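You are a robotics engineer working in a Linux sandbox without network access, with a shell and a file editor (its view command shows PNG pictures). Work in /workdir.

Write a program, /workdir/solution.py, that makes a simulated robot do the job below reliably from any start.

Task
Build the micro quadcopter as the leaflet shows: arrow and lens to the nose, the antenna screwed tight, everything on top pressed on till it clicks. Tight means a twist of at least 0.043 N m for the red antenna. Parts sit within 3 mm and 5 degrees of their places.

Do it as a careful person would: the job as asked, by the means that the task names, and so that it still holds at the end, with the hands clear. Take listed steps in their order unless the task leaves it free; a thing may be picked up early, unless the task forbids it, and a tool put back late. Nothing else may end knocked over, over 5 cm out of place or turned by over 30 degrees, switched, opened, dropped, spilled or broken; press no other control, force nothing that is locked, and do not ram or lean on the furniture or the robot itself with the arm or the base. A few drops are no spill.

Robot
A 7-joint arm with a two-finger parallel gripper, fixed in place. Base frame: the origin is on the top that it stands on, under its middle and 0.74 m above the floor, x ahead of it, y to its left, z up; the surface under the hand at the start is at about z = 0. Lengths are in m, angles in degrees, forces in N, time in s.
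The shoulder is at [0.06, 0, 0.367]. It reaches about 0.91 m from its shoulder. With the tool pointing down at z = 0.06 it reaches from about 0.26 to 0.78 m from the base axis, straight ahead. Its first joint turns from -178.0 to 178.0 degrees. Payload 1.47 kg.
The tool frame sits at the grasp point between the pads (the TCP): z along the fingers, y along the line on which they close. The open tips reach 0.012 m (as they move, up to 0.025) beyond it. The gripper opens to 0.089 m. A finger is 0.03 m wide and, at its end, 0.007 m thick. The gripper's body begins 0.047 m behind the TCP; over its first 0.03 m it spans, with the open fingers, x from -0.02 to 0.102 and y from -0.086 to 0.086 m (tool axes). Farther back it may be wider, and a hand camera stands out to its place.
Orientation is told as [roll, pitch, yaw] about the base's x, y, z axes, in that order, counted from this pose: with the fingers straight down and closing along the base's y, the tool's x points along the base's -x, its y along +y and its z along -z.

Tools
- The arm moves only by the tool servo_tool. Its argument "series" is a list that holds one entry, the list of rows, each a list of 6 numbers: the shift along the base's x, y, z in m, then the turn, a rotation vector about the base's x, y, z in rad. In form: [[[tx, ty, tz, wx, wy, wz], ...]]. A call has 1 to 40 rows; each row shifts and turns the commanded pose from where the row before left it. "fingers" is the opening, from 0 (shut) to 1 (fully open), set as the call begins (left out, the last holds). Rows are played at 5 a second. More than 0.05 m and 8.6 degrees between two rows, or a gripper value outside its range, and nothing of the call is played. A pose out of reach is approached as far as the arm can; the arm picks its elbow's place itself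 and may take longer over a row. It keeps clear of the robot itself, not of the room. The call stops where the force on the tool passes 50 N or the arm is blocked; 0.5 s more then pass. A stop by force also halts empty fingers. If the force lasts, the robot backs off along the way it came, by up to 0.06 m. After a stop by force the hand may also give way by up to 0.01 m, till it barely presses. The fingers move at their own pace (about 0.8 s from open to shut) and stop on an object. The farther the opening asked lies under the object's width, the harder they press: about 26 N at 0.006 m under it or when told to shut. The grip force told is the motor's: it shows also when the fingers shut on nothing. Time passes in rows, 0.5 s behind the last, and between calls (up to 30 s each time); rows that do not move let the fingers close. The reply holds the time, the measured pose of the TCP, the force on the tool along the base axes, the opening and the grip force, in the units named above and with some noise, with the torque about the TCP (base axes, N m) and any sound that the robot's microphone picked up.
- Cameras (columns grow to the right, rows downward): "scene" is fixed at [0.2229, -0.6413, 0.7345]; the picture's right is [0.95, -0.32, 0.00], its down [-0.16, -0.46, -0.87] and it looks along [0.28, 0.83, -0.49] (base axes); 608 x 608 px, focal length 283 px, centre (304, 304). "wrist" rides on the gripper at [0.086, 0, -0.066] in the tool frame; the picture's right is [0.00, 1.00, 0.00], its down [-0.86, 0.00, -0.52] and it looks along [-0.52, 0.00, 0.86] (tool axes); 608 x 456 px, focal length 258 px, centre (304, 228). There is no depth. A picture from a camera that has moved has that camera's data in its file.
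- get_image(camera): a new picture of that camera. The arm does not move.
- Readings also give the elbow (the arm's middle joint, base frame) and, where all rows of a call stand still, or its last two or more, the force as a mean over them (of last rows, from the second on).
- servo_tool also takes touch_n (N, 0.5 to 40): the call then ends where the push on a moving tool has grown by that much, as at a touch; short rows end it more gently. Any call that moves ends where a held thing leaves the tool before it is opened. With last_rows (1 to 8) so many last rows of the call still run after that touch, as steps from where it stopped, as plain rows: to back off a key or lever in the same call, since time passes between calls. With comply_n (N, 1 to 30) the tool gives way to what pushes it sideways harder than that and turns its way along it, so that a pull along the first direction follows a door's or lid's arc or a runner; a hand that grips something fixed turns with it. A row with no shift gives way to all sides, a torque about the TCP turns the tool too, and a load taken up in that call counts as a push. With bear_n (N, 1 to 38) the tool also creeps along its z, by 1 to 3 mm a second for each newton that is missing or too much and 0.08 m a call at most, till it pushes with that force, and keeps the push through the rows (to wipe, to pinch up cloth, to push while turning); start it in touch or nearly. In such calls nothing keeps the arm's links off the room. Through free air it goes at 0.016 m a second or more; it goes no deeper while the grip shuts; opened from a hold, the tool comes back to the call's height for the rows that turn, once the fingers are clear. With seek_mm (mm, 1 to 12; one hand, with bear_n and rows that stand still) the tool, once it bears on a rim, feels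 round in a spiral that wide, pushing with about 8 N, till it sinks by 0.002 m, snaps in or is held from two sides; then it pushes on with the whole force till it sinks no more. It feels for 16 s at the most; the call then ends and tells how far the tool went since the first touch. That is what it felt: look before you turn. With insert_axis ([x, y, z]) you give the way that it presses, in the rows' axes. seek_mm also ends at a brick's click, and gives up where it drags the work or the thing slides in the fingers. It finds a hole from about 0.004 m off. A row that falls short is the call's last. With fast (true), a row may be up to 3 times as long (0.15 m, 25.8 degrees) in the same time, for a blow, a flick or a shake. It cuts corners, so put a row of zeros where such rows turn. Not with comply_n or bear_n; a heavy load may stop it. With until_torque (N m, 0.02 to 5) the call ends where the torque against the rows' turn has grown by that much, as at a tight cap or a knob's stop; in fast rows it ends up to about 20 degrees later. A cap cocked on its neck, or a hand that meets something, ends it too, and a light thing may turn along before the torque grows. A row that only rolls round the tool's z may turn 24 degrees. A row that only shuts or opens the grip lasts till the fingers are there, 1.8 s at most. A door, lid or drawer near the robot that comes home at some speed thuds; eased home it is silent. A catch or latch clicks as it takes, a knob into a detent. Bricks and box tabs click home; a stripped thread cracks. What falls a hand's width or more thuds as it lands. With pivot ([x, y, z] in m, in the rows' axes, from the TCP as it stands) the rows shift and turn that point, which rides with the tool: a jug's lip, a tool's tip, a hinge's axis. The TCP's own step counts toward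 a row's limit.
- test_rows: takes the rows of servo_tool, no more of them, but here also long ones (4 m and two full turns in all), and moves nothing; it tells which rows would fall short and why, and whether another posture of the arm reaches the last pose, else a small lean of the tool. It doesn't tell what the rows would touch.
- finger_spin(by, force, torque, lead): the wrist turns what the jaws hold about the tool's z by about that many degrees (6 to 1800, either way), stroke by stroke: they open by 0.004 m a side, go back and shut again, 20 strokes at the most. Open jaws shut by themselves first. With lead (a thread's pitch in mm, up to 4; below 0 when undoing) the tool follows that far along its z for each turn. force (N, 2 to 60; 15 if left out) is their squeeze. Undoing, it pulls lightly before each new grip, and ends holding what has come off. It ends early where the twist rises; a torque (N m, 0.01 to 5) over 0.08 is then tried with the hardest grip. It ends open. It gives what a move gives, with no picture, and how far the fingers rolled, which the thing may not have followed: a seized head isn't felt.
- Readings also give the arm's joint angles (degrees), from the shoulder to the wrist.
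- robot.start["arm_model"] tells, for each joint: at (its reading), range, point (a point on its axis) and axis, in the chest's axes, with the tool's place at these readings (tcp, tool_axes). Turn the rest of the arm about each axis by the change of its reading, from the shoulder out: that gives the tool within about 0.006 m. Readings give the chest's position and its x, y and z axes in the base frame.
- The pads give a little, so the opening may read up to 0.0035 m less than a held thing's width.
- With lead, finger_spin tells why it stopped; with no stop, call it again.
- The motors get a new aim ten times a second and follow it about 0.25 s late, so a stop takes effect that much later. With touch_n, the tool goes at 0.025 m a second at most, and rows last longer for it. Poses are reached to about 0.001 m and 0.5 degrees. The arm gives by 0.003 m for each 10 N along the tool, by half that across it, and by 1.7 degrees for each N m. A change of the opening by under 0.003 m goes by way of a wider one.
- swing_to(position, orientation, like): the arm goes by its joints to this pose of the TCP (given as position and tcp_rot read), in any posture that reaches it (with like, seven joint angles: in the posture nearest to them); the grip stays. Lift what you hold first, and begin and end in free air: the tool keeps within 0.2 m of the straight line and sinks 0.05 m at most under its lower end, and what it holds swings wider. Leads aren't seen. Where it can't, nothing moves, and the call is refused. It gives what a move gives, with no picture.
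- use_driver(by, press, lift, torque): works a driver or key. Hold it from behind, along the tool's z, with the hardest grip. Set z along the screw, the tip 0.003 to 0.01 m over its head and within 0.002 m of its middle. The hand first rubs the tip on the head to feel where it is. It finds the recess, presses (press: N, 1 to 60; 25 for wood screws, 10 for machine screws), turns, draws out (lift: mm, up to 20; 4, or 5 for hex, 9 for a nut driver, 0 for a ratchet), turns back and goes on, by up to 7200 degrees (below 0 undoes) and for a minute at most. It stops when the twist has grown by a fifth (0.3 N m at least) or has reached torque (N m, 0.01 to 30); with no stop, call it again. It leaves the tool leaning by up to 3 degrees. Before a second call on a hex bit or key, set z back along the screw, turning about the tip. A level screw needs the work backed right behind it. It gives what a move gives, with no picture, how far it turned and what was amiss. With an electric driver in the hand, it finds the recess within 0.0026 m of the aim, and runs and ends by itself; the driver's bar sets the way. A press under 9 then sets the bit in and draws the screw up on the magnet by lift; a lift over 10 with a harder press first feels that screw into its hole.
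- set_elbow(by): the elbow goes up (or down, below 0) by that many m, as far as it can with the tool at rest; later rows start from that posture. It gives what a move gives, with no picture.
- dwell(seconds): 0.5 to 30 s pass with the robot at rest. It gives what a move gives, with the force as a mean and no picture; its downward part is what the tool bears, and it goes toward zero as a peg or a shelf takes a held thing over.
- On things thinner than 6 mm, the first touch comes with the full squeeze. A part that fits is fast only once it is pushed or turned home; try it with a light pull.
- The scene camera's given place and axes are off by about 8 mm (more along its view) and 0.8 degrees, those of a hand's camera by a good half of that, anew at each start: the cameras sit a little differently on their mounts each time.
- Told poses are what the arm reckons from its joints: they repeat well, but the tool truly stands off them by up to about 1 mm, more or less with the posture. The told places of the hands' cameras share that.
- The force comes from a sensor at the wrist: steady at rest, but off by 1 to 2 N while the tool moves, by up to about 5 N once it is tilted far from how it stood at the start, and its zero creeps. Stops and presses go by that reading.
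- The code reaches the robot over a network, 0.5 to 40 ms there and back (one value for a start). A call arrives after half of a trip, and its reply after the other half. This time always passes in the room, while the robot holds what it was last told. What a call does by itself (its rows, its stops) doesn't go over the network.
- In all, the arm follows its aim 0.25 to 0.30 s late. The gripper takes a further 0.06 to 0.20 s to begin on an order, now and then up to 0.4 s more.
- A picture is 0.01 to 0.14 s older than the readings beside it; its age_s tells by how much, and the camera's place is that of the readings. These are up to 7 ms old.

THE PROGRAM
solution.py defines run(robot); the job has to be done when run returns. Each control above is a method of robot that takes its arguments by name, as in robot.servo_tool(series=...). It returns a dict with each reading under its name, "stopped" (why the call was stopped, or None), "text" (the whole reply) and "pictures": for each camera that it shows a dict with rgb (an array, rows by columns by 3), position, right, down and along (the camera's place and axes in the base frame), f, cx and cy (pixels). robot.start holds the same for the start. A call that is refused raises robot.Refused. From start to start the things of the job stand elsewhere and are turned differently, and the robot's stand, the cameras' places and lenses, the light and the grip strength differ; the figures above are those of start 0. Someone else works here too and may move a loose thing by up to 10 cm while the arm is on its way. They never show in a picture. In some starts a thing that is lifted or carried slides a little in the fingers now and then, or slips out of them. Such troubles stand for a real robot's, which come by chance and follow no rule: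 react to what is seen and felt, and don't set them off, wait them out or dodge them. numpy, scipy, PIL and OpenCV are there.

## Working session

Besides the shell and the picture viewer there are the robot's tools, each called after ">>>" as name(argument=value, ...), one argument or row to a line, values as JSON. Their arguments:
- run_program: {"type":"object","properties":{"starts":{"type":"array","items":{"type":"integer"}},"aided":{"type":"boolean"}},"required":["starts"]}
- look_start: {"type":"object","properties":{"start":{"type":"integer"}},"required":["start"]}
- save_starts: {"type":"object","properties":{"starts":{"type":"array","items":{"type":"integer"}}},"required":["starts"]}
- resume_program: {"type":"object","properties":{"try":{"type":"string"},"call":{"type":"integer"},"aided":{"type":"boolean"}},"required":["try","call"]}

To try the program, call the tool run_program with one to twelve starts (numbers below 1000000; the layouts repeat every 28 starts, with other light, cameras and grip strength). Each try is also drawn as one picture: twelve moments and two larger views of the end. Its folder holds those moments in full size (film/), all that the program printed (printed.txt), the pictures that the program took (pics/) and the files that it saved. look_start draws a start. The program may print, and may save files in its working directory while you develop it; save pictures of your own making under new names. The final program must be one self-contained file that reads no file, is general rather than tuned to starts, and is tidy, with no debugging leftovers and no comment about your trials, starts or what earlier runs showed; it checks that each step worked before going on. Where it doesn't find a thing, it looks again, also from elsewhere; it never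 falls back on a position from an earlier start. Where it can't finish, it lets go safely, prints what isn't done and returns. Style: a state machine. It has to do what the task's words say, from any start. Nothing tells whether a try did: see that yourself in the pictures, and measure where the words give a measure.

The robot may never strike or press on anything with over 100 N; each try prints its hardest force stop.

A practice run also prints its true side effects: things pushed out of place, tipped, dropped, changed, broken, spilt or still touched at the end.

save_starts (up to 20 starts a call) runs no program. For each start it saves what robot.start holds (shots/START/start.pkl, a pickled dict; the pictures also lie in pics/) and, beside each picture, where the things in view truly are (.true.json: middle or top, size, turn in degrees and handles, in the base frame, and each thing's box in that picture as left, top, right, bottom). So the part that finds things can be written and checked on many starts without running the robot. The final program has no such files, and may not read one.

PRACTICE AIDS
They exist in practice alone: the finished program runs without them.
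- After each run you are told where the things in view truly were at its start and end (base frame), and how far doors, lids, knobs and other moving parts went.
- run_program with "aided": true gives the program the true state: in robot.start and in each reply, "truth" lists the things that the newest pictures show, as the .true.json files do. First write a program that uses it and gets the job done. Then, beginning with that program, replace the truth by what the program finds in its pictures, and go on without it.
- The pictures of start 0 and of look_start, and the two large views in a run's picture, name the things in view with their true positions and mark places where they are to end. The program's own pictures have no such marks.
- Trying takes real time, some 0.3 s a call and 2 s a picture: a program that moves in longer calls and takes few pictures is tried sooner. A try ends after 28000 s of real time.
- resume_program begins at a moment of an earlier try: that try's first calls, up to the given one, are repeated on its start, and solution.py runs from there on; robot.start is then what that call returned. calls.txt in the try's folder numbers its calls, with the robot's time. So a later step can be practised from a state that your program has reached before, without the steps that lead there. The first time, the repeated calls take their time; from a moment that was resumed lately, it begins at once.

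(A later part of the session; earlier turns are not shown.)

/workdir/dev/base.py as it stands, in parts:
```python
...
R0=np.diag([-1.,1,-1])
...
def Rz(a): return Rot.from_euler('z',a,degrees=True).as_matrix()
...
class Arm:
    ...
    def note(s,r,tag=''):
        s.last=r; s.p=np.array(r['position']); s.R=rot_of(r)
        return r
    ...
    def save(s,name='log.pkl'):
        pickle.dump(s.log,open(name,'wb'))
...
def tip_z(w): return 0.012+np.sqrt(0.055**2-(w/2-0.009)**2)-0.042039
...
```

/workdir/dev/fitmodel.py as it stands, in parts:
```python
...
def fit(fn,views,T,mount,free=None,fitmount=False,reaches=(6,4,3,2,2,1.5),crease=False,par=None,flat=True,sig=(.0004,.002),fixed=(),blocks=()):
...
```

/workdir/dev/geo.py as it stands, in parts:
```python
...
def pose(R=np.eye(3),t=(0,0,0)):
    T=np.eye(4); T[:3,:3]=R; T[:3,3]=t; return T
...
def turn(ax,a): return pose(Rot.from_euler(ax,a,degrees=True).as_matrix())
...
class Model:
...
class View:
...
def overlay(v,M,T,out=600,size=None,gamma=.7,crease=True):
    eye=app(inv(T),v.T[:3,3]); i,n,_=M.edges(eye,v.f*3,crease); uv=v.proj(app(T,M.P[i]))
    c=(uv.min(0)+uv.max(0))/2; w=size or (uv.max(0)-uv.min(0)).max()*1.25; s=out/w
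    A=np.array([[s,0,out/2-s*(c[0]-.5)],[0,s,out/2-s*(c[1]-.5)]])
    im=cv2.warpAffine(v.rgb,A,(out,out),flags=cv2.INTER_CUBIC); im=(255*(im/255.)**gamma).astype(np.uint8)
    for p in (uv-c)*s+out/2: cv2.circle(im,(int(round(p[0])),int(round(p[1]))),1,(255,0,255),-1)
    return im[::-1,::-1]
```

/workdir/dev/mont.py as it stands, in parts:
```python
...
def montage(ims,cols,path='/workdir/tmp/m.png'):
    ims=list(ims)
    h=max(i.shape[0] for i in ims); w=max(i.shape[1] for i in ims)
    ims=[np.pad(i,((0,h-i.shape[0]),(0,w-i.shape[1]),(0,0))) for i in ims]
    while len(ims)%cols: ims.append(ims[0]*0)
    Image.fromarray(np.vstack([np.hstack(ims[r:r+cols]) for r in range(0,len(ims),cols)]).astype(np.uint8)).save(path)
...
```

```bash
cd /workdir && cat > tmp/f4.py <<'E'
import sys; sys.path.insert(0,'/workdir/dev')
from fitmodel import *
xm=np.r_[np.array([1.21,1.36,-5.64])/1000,np.radians([.38,-.08,.29])]
L=pickle.load(open('/workdir/runs/006_start0/log.pkl','rb'))
L5=pickle.load(open('/workdir/runs/005_start0/log.pkl','rb'))
ims=[]
def blk():
    return [(Model([('board',box(-290,290,-140,140,0,17.5))],gap=100),pose(t=(.375,.28,0)))]
for name,fn,par,cr in [('green flight controller',fc,{},0),('yellow cover',cover,{},1),('slim purple battery',battery,{},0),('green propeller',prop,{},0),('orange propeller',prop,{'pitch':-18},0),('white duct',duct,{},1),('blue camera',cam,{},0),('red antenna',antenna,{},0)]:
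    ls=[l for l in L if l[0]==name]; t=ls[0][3]
    V=[View(l[2]['pictures']['wrist'],l[1]) for l in ls]
    if name in('blue camera','red antenna','green propeller'): V+=[View(l[2]['pictures']['wrist'],l[1]) for l in L5 if l[0]==name]
    T=pose(t=(*t['centre'][:2],t['foot_top_z'][0]))@turn('z',t['yaw'])
    if fn is cam: T=T@pose(t=(0,.0045,0))
    best=None
    M,T,_,P=fit(fn,V,T,xm,par=par,reaches=(8,6,4,3,2,2,1.5,1.5),crease=cr,blocks=blk(),fixed=('b',))
    ims+=[overlay(v,M,T,450) for v in (V[0],V[1],V[-2],V[-1])]
montage(ims[:16],4); montage(ims[16:],4,'/workdir/tmp/m2.png')
E
time python3 tmp/f4.py
```

```text
fc n 1712 mad px 0.18 pose [-0.17 -0.47  0.39] [ 0.   -0.01 -0.27] mount [ 1.21  1.36 -5.64] [ 0.38 -0.08  0.29]
  views [0.13 0.16 0.32 0.05 0.02 0.03]
   h=16.48, z0=4.20, z1=4.48, g=12.80, gr=3.10, gz=7.12, c=7.83, cz=13.46, tb=6.21, ty=5.13, ta=7.03, k0=11.71, k1=15.82, ky=3.87, kz=7.66
cover n 2574 mad px 0.18 pose [ 0.09 -0.49  0.3 ] [-0.   -0.01 -0.33] mount [ 1.21  1.36 -5.64] [ 0.38 -0.08  0.29]
  views [0.16 0.16 0.17 0.1  0.05 0.04]
   hx=19.29, hy=20.52, z0=17.00, z1=18.97, tx=10.97, ty=31.40, s0=17.95, sy=19.97, sz=3.93, r=4.88, py=24.61, r0=9.17, r1=10.95, ry=19.94, rz=25.07, e0=29.73, e1=31.28, ex=5.89, ez=23.12
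battery n 1138 mad px 0.155 pose [-0.3   0.15  0.15] [-0.01  0.02  0.35] mount [ 1.21  1.36 -5.64] [ 0.38 -0.08  0.29]
  views [0.15 0.25 0.46 0.05 0.02 0.05]
   hx=8.27, hy=28.61, z=18.95, b=1.20, lx=6.27, l0=-28.07, l1=13.81
prop n 317 mad px 0.473 pose [-0.12  0.84 -0.13] [-0.    0.   -3.74] mount [ 1.21  1.36 -5.64] [ 0.38 -0.08  0.29]
  views [0.11 0.42 0.26 0.23 0.05 0.1 ]
   r=5.91, z=11.26, z1=9.83, r1=5.33, bc=14.51, bl=10.05, bw=3.61, bz=5.48, pitch=17.78
prop n 317 mad px 0.235 pose [0.32 0.16 0.09] [-0.   -0.    0.22] mount [ 1.21  1.36 -5.64] [ 0.38 -0.08  0.29]
  views [0.17 0.1  0.05 0.03 0.02 0.01]
   r=5.84, z=12.27, z1=10.83, r1=3.73, bc=15.12, bl=10.21, bw=4.84, bz=1.01, pitch=-17.57
duct n 3449 mad px 0.209 pose [0.48 0.16 0.34] [0.02 0.01 0.19] mount [ 1.21  1.36 -5.64] [ 0.38 -0.08  0.29]
  views [0.12 0.24 0.17 0.07 0.03 0.04]
   r1=28.94, r0=26.77, z=21.84, h0=7.92, h1=10.63, hz=5.80, sw=1.39, sz=2.33
cam n 566 mad px 0.306 pose [-0.44  1.05  0.23] [ 0.   -0.01  1.97] mount [ 1.21  1.36 -5.64] [ 0.38 -0.08  0.29]
  views [0.05 0.13 0.42 0.03 0.03 0.03]
   h=8.28, z=22.36, b=0.80, r=5.77, l=17.39
antenna n 719 mad px 0.133 pose [0.16 0.09 0.21] [ 0.    0.   -3.29] mount [ 1.21  1.36 -5.64] [ 0.38 -0.08  0.29]
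  views [0.07 0.18 0.27 0.01 0.01 0.01]
   r=8.79, z0=40.84, z1=59.05, b=1.20, sr=1.84, nr=5.15, nz=8.29, cr=3.90, cz=11.34
real	0m25.704s
user	0m46.603s
sys	0m0.795s
```

View /workdir/tmp/m.png

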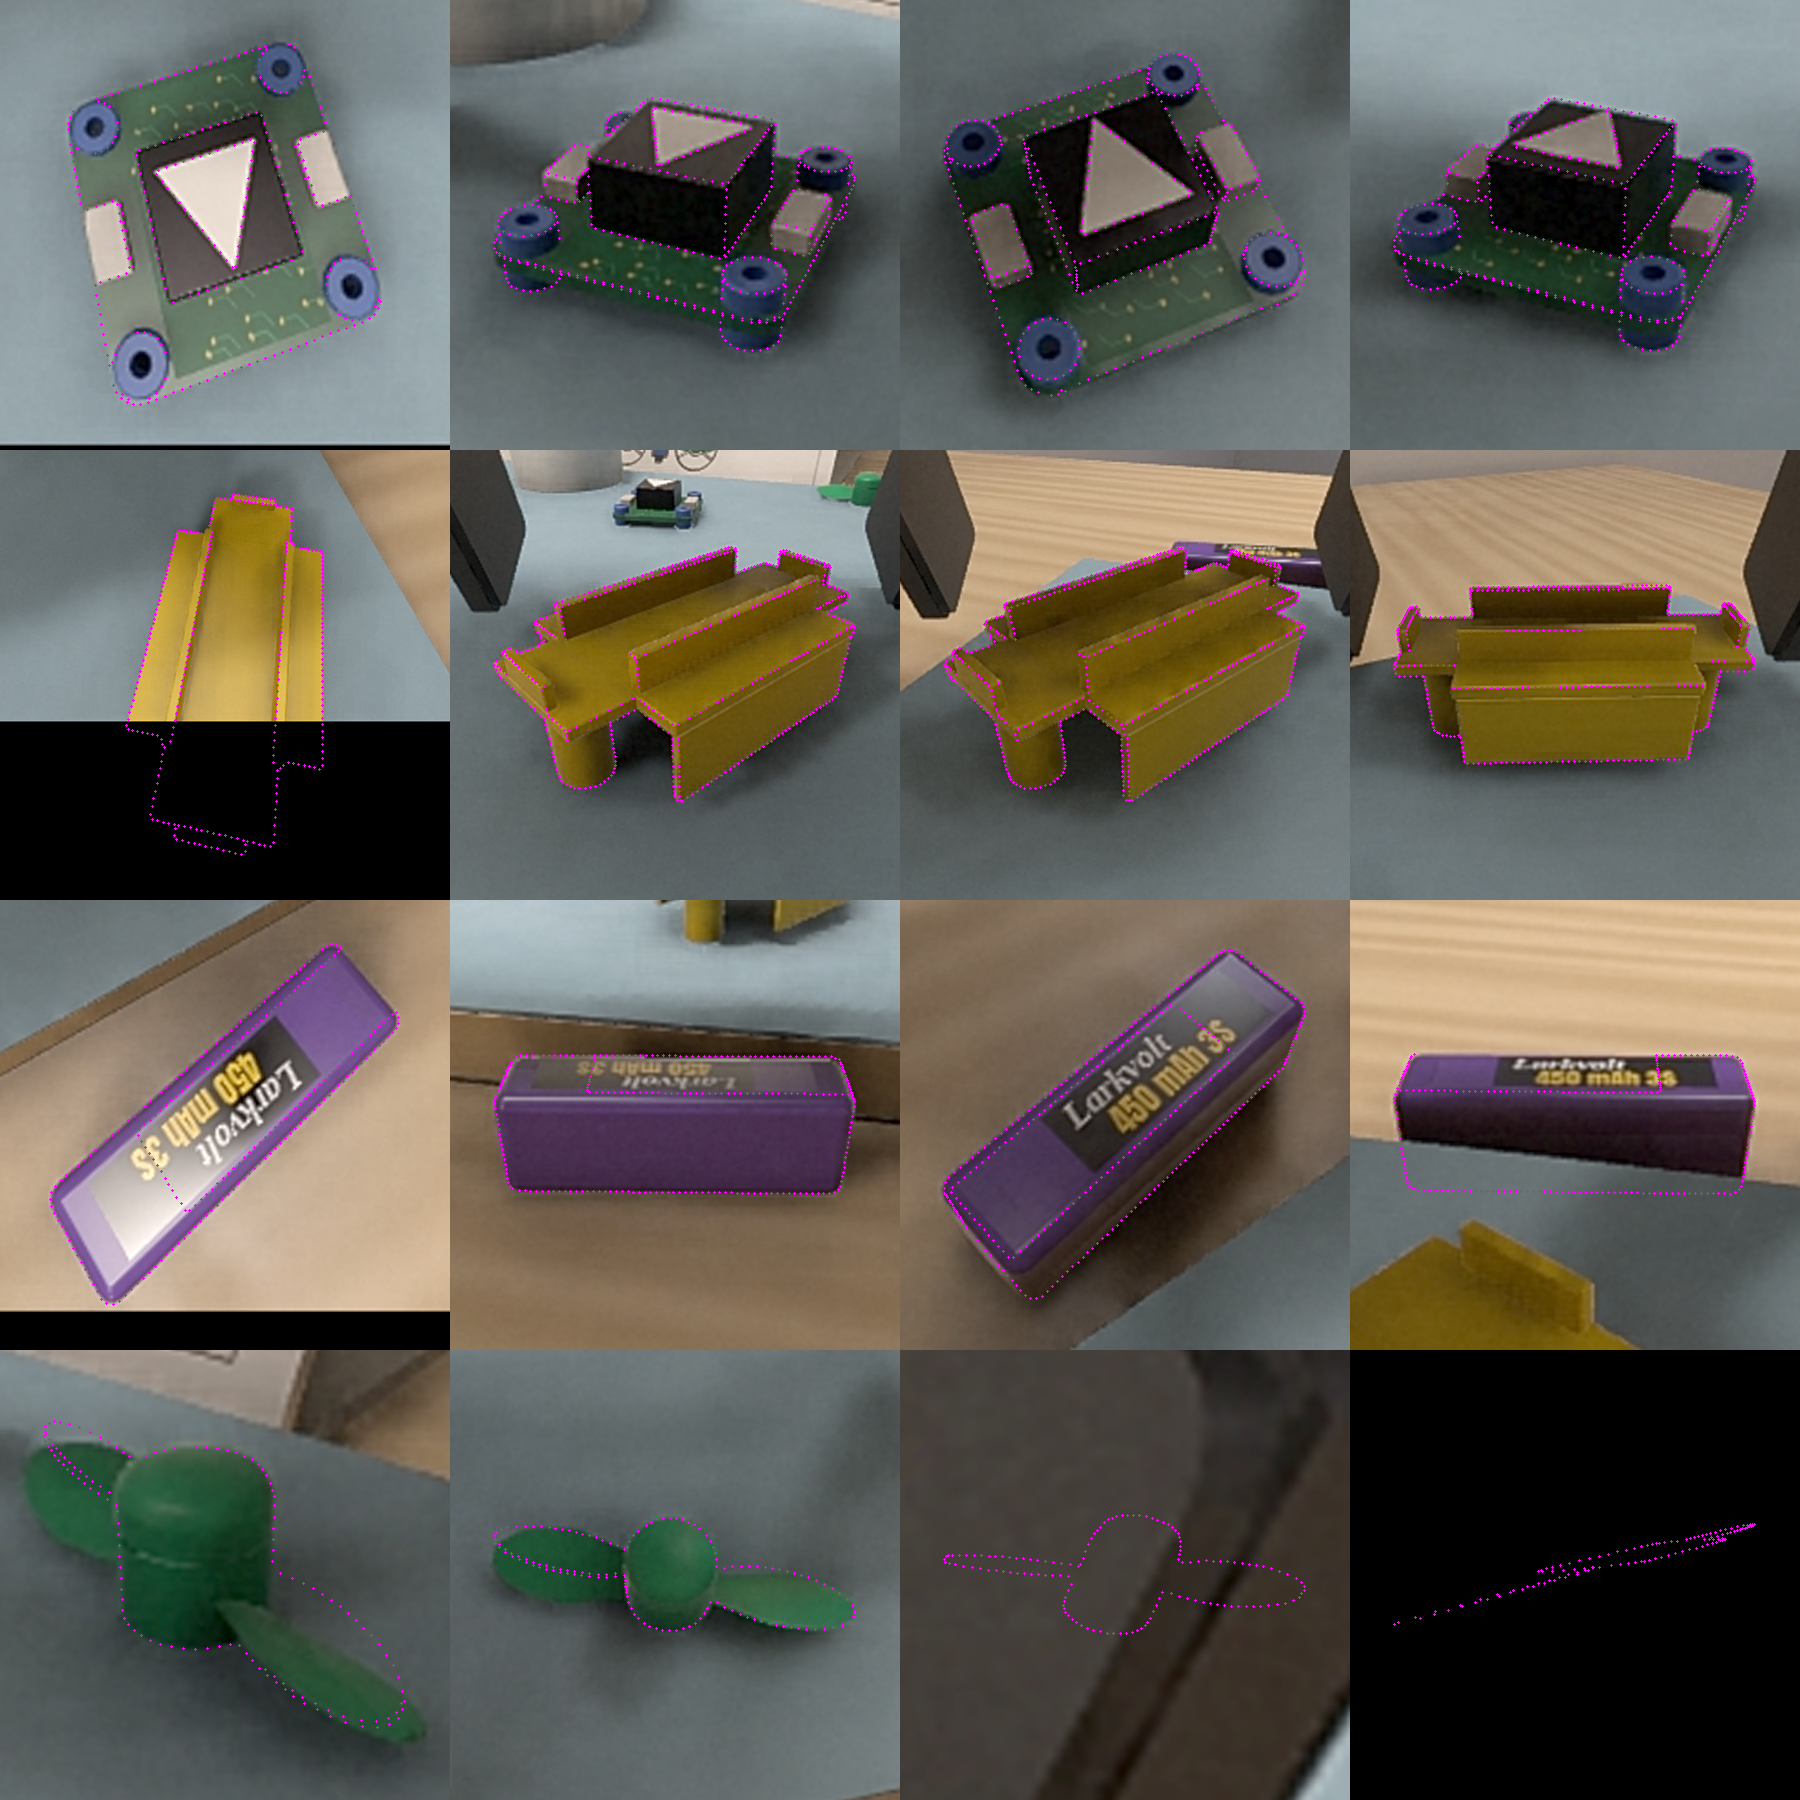

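View /workdir/tmp/m2.png

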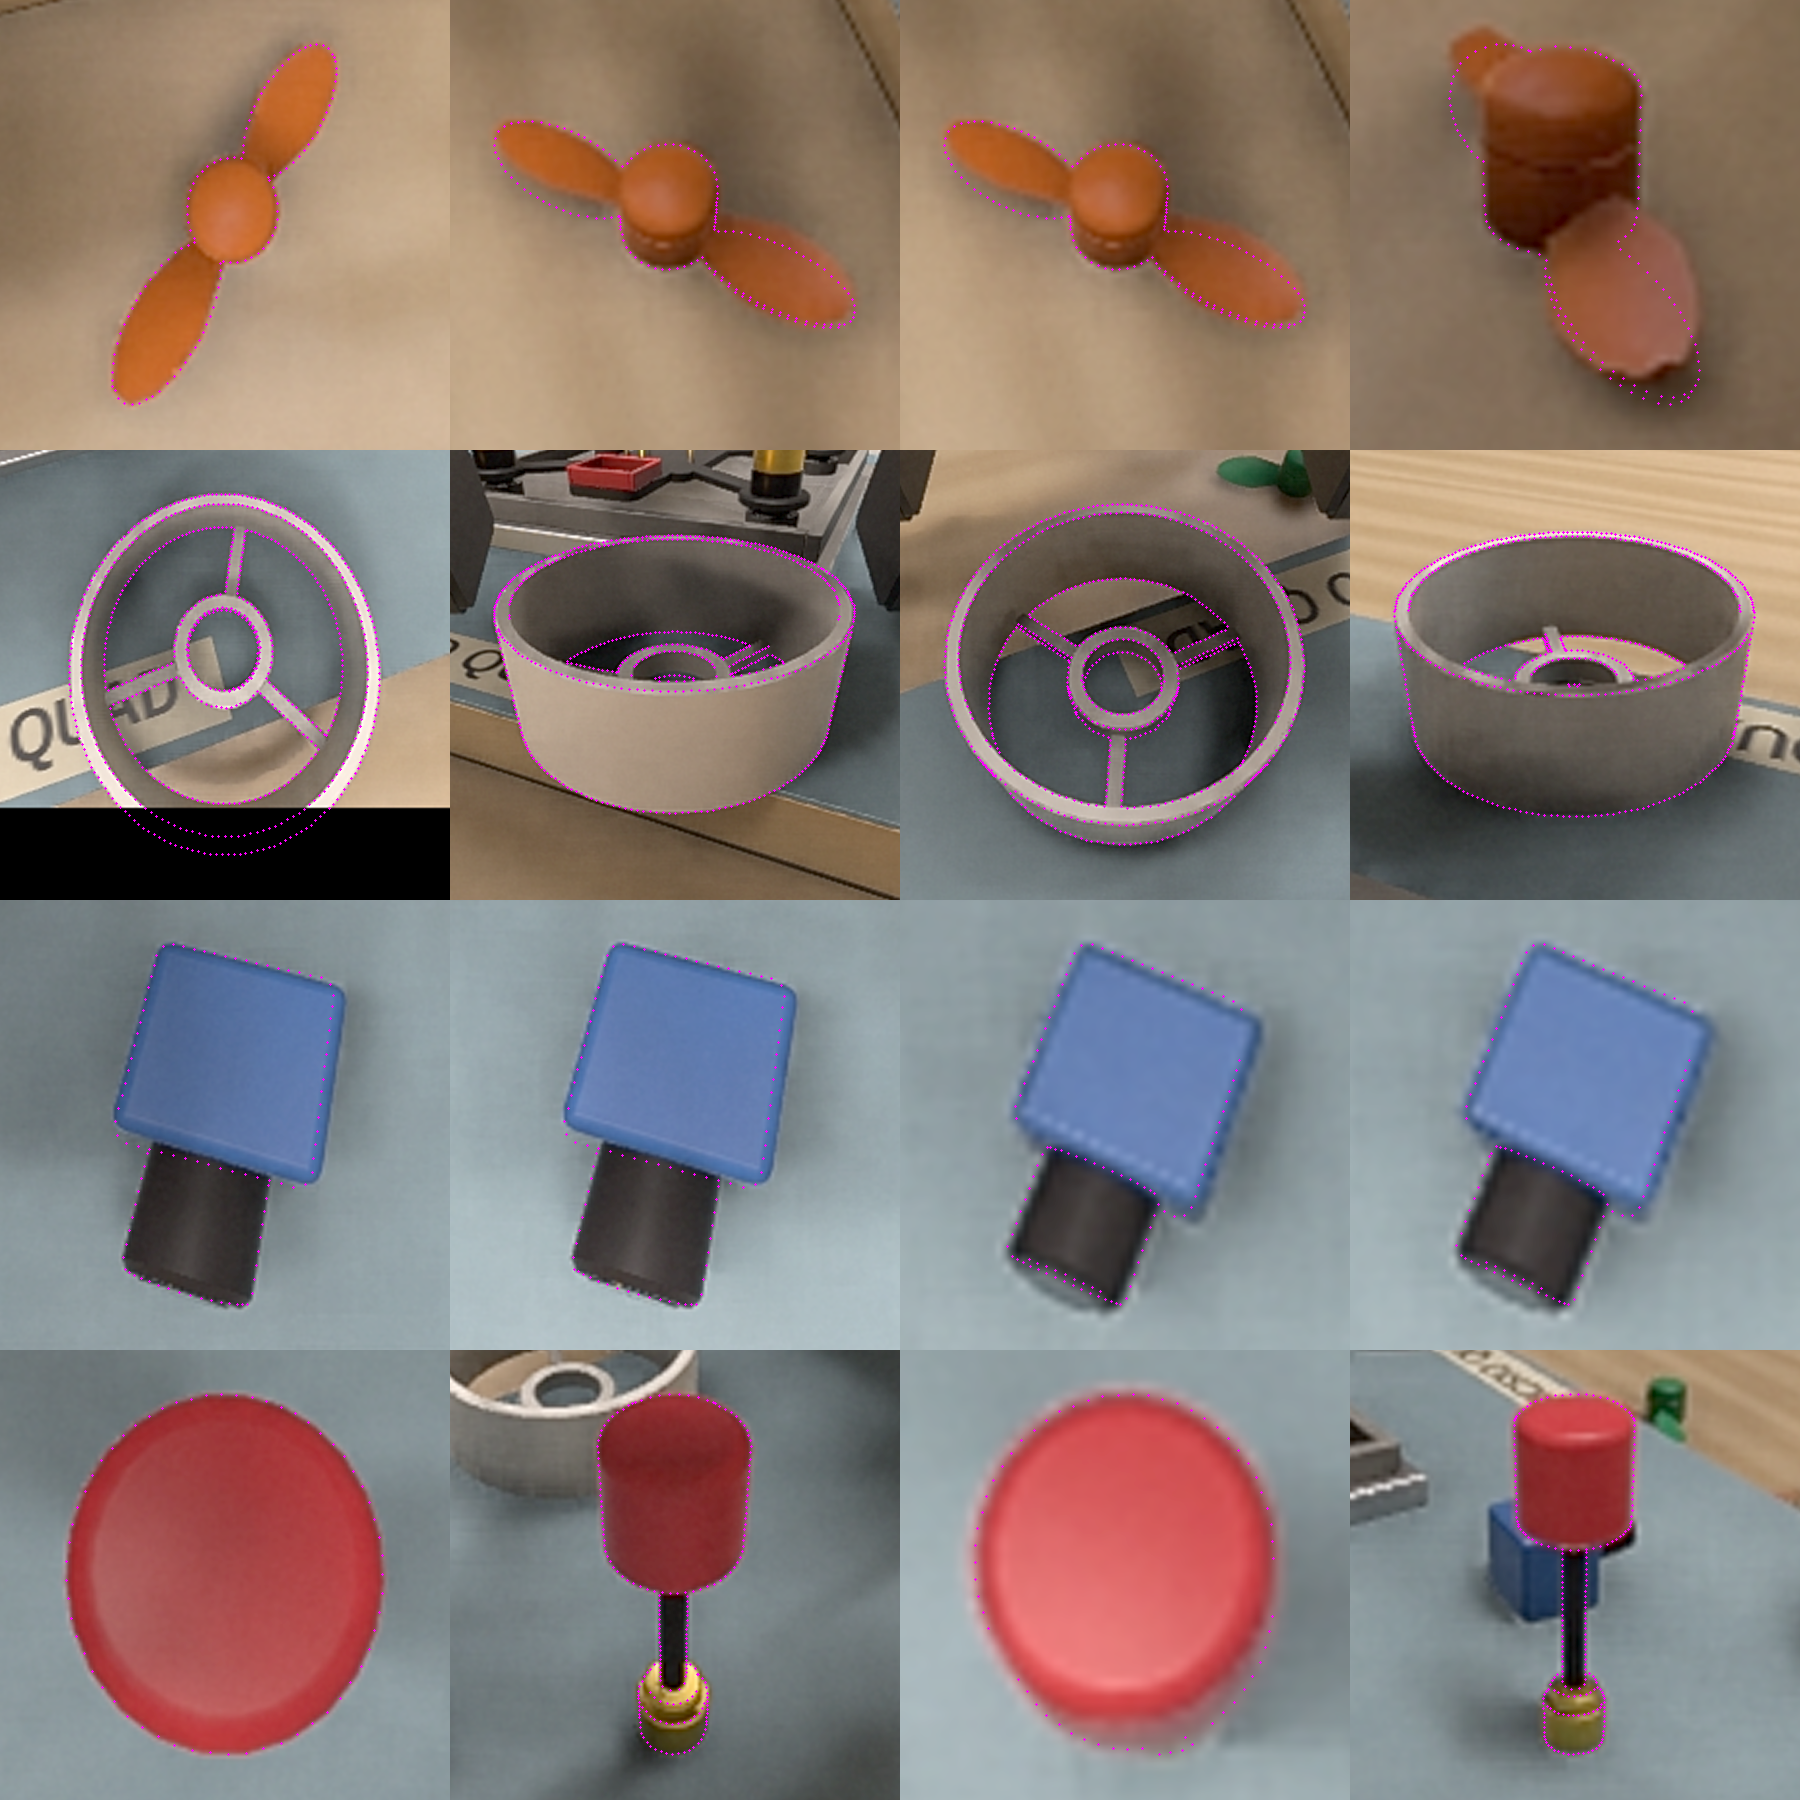

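```bash
cd /workdir && cat dev/base.py > solution.py; cat >> solution.py <<'E'
def run(robot):
    a=Arm(robot); T=robot.start['truth']; F=np.array([.375,.28,.026])
    st={'p':a.p.copy(),'R':a.R.copy()}
    def go(p,R=None,step=.045,**k):
        R=st['R'] if R is None else R
        a.p,a.R=st['p'],st['R']
        r=a.go(p,R,step=step,**k)
        st['p'],st['R']=(a.p.copy(),R) if r['stopped'] else (np.array(p,float),R)
        return r
    def rel(d,**k):
        r=a.note(robot.servo_tool(series=[[list(d)+[0,0,0]]],**k)); st['p']=st['p']+d; return r
    def fing(w):
        r=a.note(robot.servo_tool(series=[[[0]*6]],fingers=max(0,min(1,w/0.0889)))); return r
    def extra(r): return {k:v for k,v in r.items() if k not in('text','clock','position','tcp_rot','force','moment','grip_width','finger_force','joint angles','elbow',"joints allow a turn about the tool's z of",'chest position','chest axes','truth','pictures') and v}
    def shot(tag): a.log.append((tag,a.last,robot.get_image(camera='wrist'))); return a.log[-1][2]
    def get(name,k=0): return [x for x in T if x['name']==name][k]
    jobs=[('green flight controller',0,(-.2,-.5),.033,1.5,(0,0,11),-90,-90,9.6),
          ('blue camera',0,(0.5,4.5),.019,7,(0,-45.8,11),-90,-90,4.7),
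          ('yellow cover',0,(.1,-.5),.0386,6,(0,0,11),-90,-90,13),
          ('slim purple battery',0,(-.3,.15),.017,8.5,(0,0,30),90,-90,6),
          ('red antenna',0,(0,0),.018,43,(0,47,16.5),-90,-90,6),
          ('white duct',2,(.5,.15),.058,8,(50,-42,11),0,180,21),
          ('white duct',3,(0,0),.058,8,(-50,42,11),0,180,21),
          ('green propeller',1,(0,0),.012,4,(50,-42,25),0,180,7)]
    go([0.3,0.3,0.38])
    for name,k,off,w,tip,seat,gy,py,lead in jobs:
        t=get(name,k); print('==',name)
        c=np.array([*t['centre'][:2],t['foot_top_z'][0]])+Rz(t['yaw'])@[off[0]/1000,off[1]/1000,0]
        R=Rz(t['yaw']+gy)@R0
        if name=='red antenna': R=Rz(150)@R0
        dz=np.array([0,0,tip/1000+tip_z(w)])
        go(np.r_[c[:2],.16],R,fingers=(w+.016)/.0889); go(c+dz+[0,0,.03]); shot(name+' pre')
        r=go(c+dz,step=.01); print('at',((a.p-c-dz)*1000).round(1),r['force'],extra(r))
        r=fing(0); print('grip',r['grip_width'],r['finger_force'],r['force'],extra(r)); 
        go(np.r_[c[:2],.16]); s=F+np.array(seat)/1000+dz
        go(np.r_[s[:2],.16],Rz(py)@R0); go(s+[0,0,lead/1000+.012]); shot(name+' hover')
        r=go(s+[0,0,lead/1000+.002],step=.005); f0=np.array(r['force'])
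        for i in range(40):
            dd=.001 if (a.p-s)[2]<.005 or i<4 else .002
            r=rel(np.array([0,0,-dd])); f=np.array(r['force'])-f0
            print(((a.p-s)*1000).round(1),'cmd',round((st['p']-s)[2]*1000,1),f.round(1),r['moment'],r['grip_width'],extra(r))
            if f[2]>(22 if name!='red antenna' else 5) or (a.p-s)[2]<-.005: break
        shot(name+' in')
        if name=='red antenna':
            for j in range(3):
                r=a.note(robot.finger_spin(by=720,torque=0.055,lead=0.7,force=15)); print(r['text'],((a.p-s)*1000).round(1))
            st['p'],st['R']=a.p.copy(),a.R.copy()
        else:
            for i in range(7):
                r=rel(np.array([0,0,.0015])); f=np.array(r['force'])-f0
                print(' pull',((a.p-s)*1000).round(1),f.round(1),extra(r))
                if f[2]<-3: break
        fing(w+.008); go(np.r_[a.p[:2],.12]); r=shot(name+' after')
        print([x for x in r['truth'] if x['name'] in(name,'carbon frame')])
    a.save()
E
```

```text
(no output)
```

>>> run_program(
  starts=[0],
  aided=true,
)

```text
start 0: the program ran to its end; ended at 368 s after 307 calls; force stops 0; side effects: none; picture: runs/007_start0/film.png
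truly, at the start (base frame, m): green flight controller middle [0.553, 0.336, 0.025], turned 11.0 degrees; blue camera middle [0.252, 0.205, 0.028], turned -8.0 degrees; yellow cover middle [0.614, 0.215, 0.031], turned -27.0 degrees; slim purple battery middle [0.611, 0.116, 0.01], turned 100.0 degrees; red antenna middle [0.21, 0.232, 0.048], turned -66.0 degrees; white duct middle [0.187, 0.154, 0.029], turned 162.0 degrees; white duct middle [0.115, 0.376, 0.029], turned -124.0 degrees; white duct middle [0.427, 0.156, 0.029], turned -147.0 degrees; white duct middle [0.478, 0.384, 0.029], turned 168.0 degrees; orange propeller middle [0.272, 0.107, 0.007], turned -138.0 degrees; orange propeller middle [0.717, 0.339, 0.007], turned -179.0 degrees; green propeller middle [0.348, 0.107, 0.007], turned -30.0 degrees; green propeller middle [0.633, 0.389, 0.025], turned 159.0 degrees; grey wire reel middle [-0.015, 0.649, 0.377], turned 180.0 degrees; quadcopter leaflet middle [0.403, 0.542, 0.133], turned -2.0 degrees; carbon frame middle [0.375, 0.28, 0.042], turned 0.0 degrees
truly, at the end (base frame, m): blue camera middle [0.376, 0.229, 0.047], turned 0.0 degrees; yellow cover middle [0.375, 0.28, 0.05], turned 0.0 degrees; slim purple battery middle [0.375, 0.28, 0.066], turned -180.0 degrees; red antenna middle [0.375, 0.327, 0.072], turned 46.0 degrees; white duct middle [0.187, 0.154, 0.029], turned 162.0 degrees; white duct middle [0.115, 0.376, 0.029], turned -124.0 degrees; white duct middle [0.426, 0.238, 0.048], turned -180.0 degrees; white duct middle [0.325, 0.322, 0.048], turned -180.0 degrees; orange propeller middle [0.272, 0.107, 0.007], turned -138.0 degrees; green propeller middle [0.348, 0.107, 0.007], turned -30.0 degrees; green propeller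 middle [0.472, 0.353, 0.024], turned -140.0 degrees; carbon frame middle [0.375, 0.28, 0.042], turned 0.0 degrees; blue jig board middle [0.375, 0.28, 0.017], turned 0.0 degrees; quadcopter leaflet middle [0.403, 0.542, 0.133], turned -2.0 degrees
': [0.058, 0.057, 0.022], 'yaw': 180.0, 'tilt': 0, 'foot_top_z': [0.037, 0.059]}, {'name': 'white duct', 'centre': [0.325, 0.322, 0.048], 'size': [0.058, 0.057, 0.022], 'yaw': 180.0, 'tilt': 0, 'foot_top_z': [0.037, 0.059]}, {'name': 'carbon frame', 'centre': [0.375, 0.28, 0.042], 'size': [0.121, 0.116, 0.032], 'yaw': 0.0, 'tilt': 0, 'foot_top_z': [0.026, 0.058]}]
== green propeller
at [0.2 0.9 0.4] [-0.3, -0.8, -0.3] {}
grip 0.0119 26.1 [-0.4, -0.5, 0.2] {'mean force': [-0.4, -0.48, 0.15]}
stopped stopped in row 6: the held thing left the tool; the commanded pose is now the measured one
[0.9 0.9 8.9] cmd 8.0 [-0.5  0.   0. ] [0.07, -0.09, 0.01] 0.0 {}
[0.7 0.8 7.9] cmd 7.0 [-0.3 -0.2 -0.1] [0.09, -0.07, -0.01] 0.0 {}
[0.8 1.  6.7] cmd 6.0 [-0.3 -0.5  0. ] [0.14, -0.07, 0.0] 0.0 {}
[0.8 0.9 5.5] cmd 5.0 [-0.4  0.  -0.2] [0.07, -0.09, -0.01] 0.0 {}
[1.  1.1 3.7] cmd 3.0 [-0.2 -0.1  0. ] [0.08, -0.05, 0.01] 0.0 {}
[1.  1.  2.7] cmd 2.0 [-0.2  0.1 -0.2] [0.06, -0.05, 0.0] 0.0 {}
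[1.2 1.1 2.3] cmd 1.0 [-0.4 -0.2  1. ] [0.05, -0.04, 0.0] 0.0 {}
[1.2 1.1 2.2] cmd 0.0 [-0.9 -0.4  2.1] [0.05, -0.06, 0.0] 0.0 {}
[1.2 1.2 2.1] cmd -1.0 [-1.5 -1.   4.4] [0.04, -0.01, 0.01] 0.0 {}
[1.2 1.2 2. ] cmd -2.0 [-0.2 -0.3  5.7] [0.02, -0.03, 0.0] 0.0 {}
[1.2 1.2 2. ] cmd -3.0 [-1.1 -0.7  8. ] [-0.01, -0.02, 0.0] 0.0 {}
[1.2 1.2 1.9] cmd -4.0 [-1.8 -1.6 10.7] [0.01, 0.04, 0.0] 0.0 {}
[1.3 1.2 1.8] cmd -5.0 [-2.9 -2.1 13.1] [-0.04, 0.02, 0.0] 0.0 {}
[1.7 1.2 1.8] cmd -6.0 [-3.6 -2.7 15.6] [-0.05, 0.02, 0.0] 0.0 {}
[2.  0.8 1.7] cmd -7.0 [-4.1 -3.4 17.5] [-0.05, 0.06, -0.01] 0.0 {}
[2.2 0.8 1.7] cmd -8.0 [-4.3 -4.4 19.8] [-0.07, 0.06, 0.0] 0.0 {}
[2.8 0.9 1.4] cmd -9.0 [-4.7 -5.2 21.9] [-0.04, 0.07, 0.01] 0.0 {}
[3.5 1.  1.7] cmd -10.0 [-4.7 -5.5 23.7] [-0.08, 0.09, 0.01] 0.0 {}
 pull [2.9 1.2 1.6] [-4.1 -4.8 19.9] {}
 pull [2.5 1.2 1.6] [-4.4 -3.8 18.2] {}
 pull [1.8 1.1 1.6] [-3.9 -3.2 15.7] {}
 pull [1.4 1.1 1.7] [-3.1 -1.8 11.2] {}
 pull [1.3 1.1 1.7] [-1.7 -1.3  8.3] {}
 pull [1.3 1.1 1.9] [0.1 0.  3.5] {}
 pull [0.9 1.2 2.2] [0.9 0.7 1.6] {}
[{'name': 'green propeller', 'centre': [0.348, 0.107, 0.007], 'size': [0.049, 0.012, 0.013], 'yaw': -30.0, 'tilt': 0, 'foot_top_z': [0.0, 0.013]}, {'name': 'green propeller', 'centre': [0.472, 0.353, 0.024], 'size': [0.049, 0.012, 0.013], 'yaw': -140.0, 'tilt': 90, 'foot_top_z': [0.016, 0.032]}, {'name': 'carbon frame', 'centre': [0.375, 0.28, 0.042], 'size': [0.121, 0.116, 0.032], 'yaw': 0.0, 'tilt': 0, 'foot_top_z': [0.026, 0.058]}]
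```

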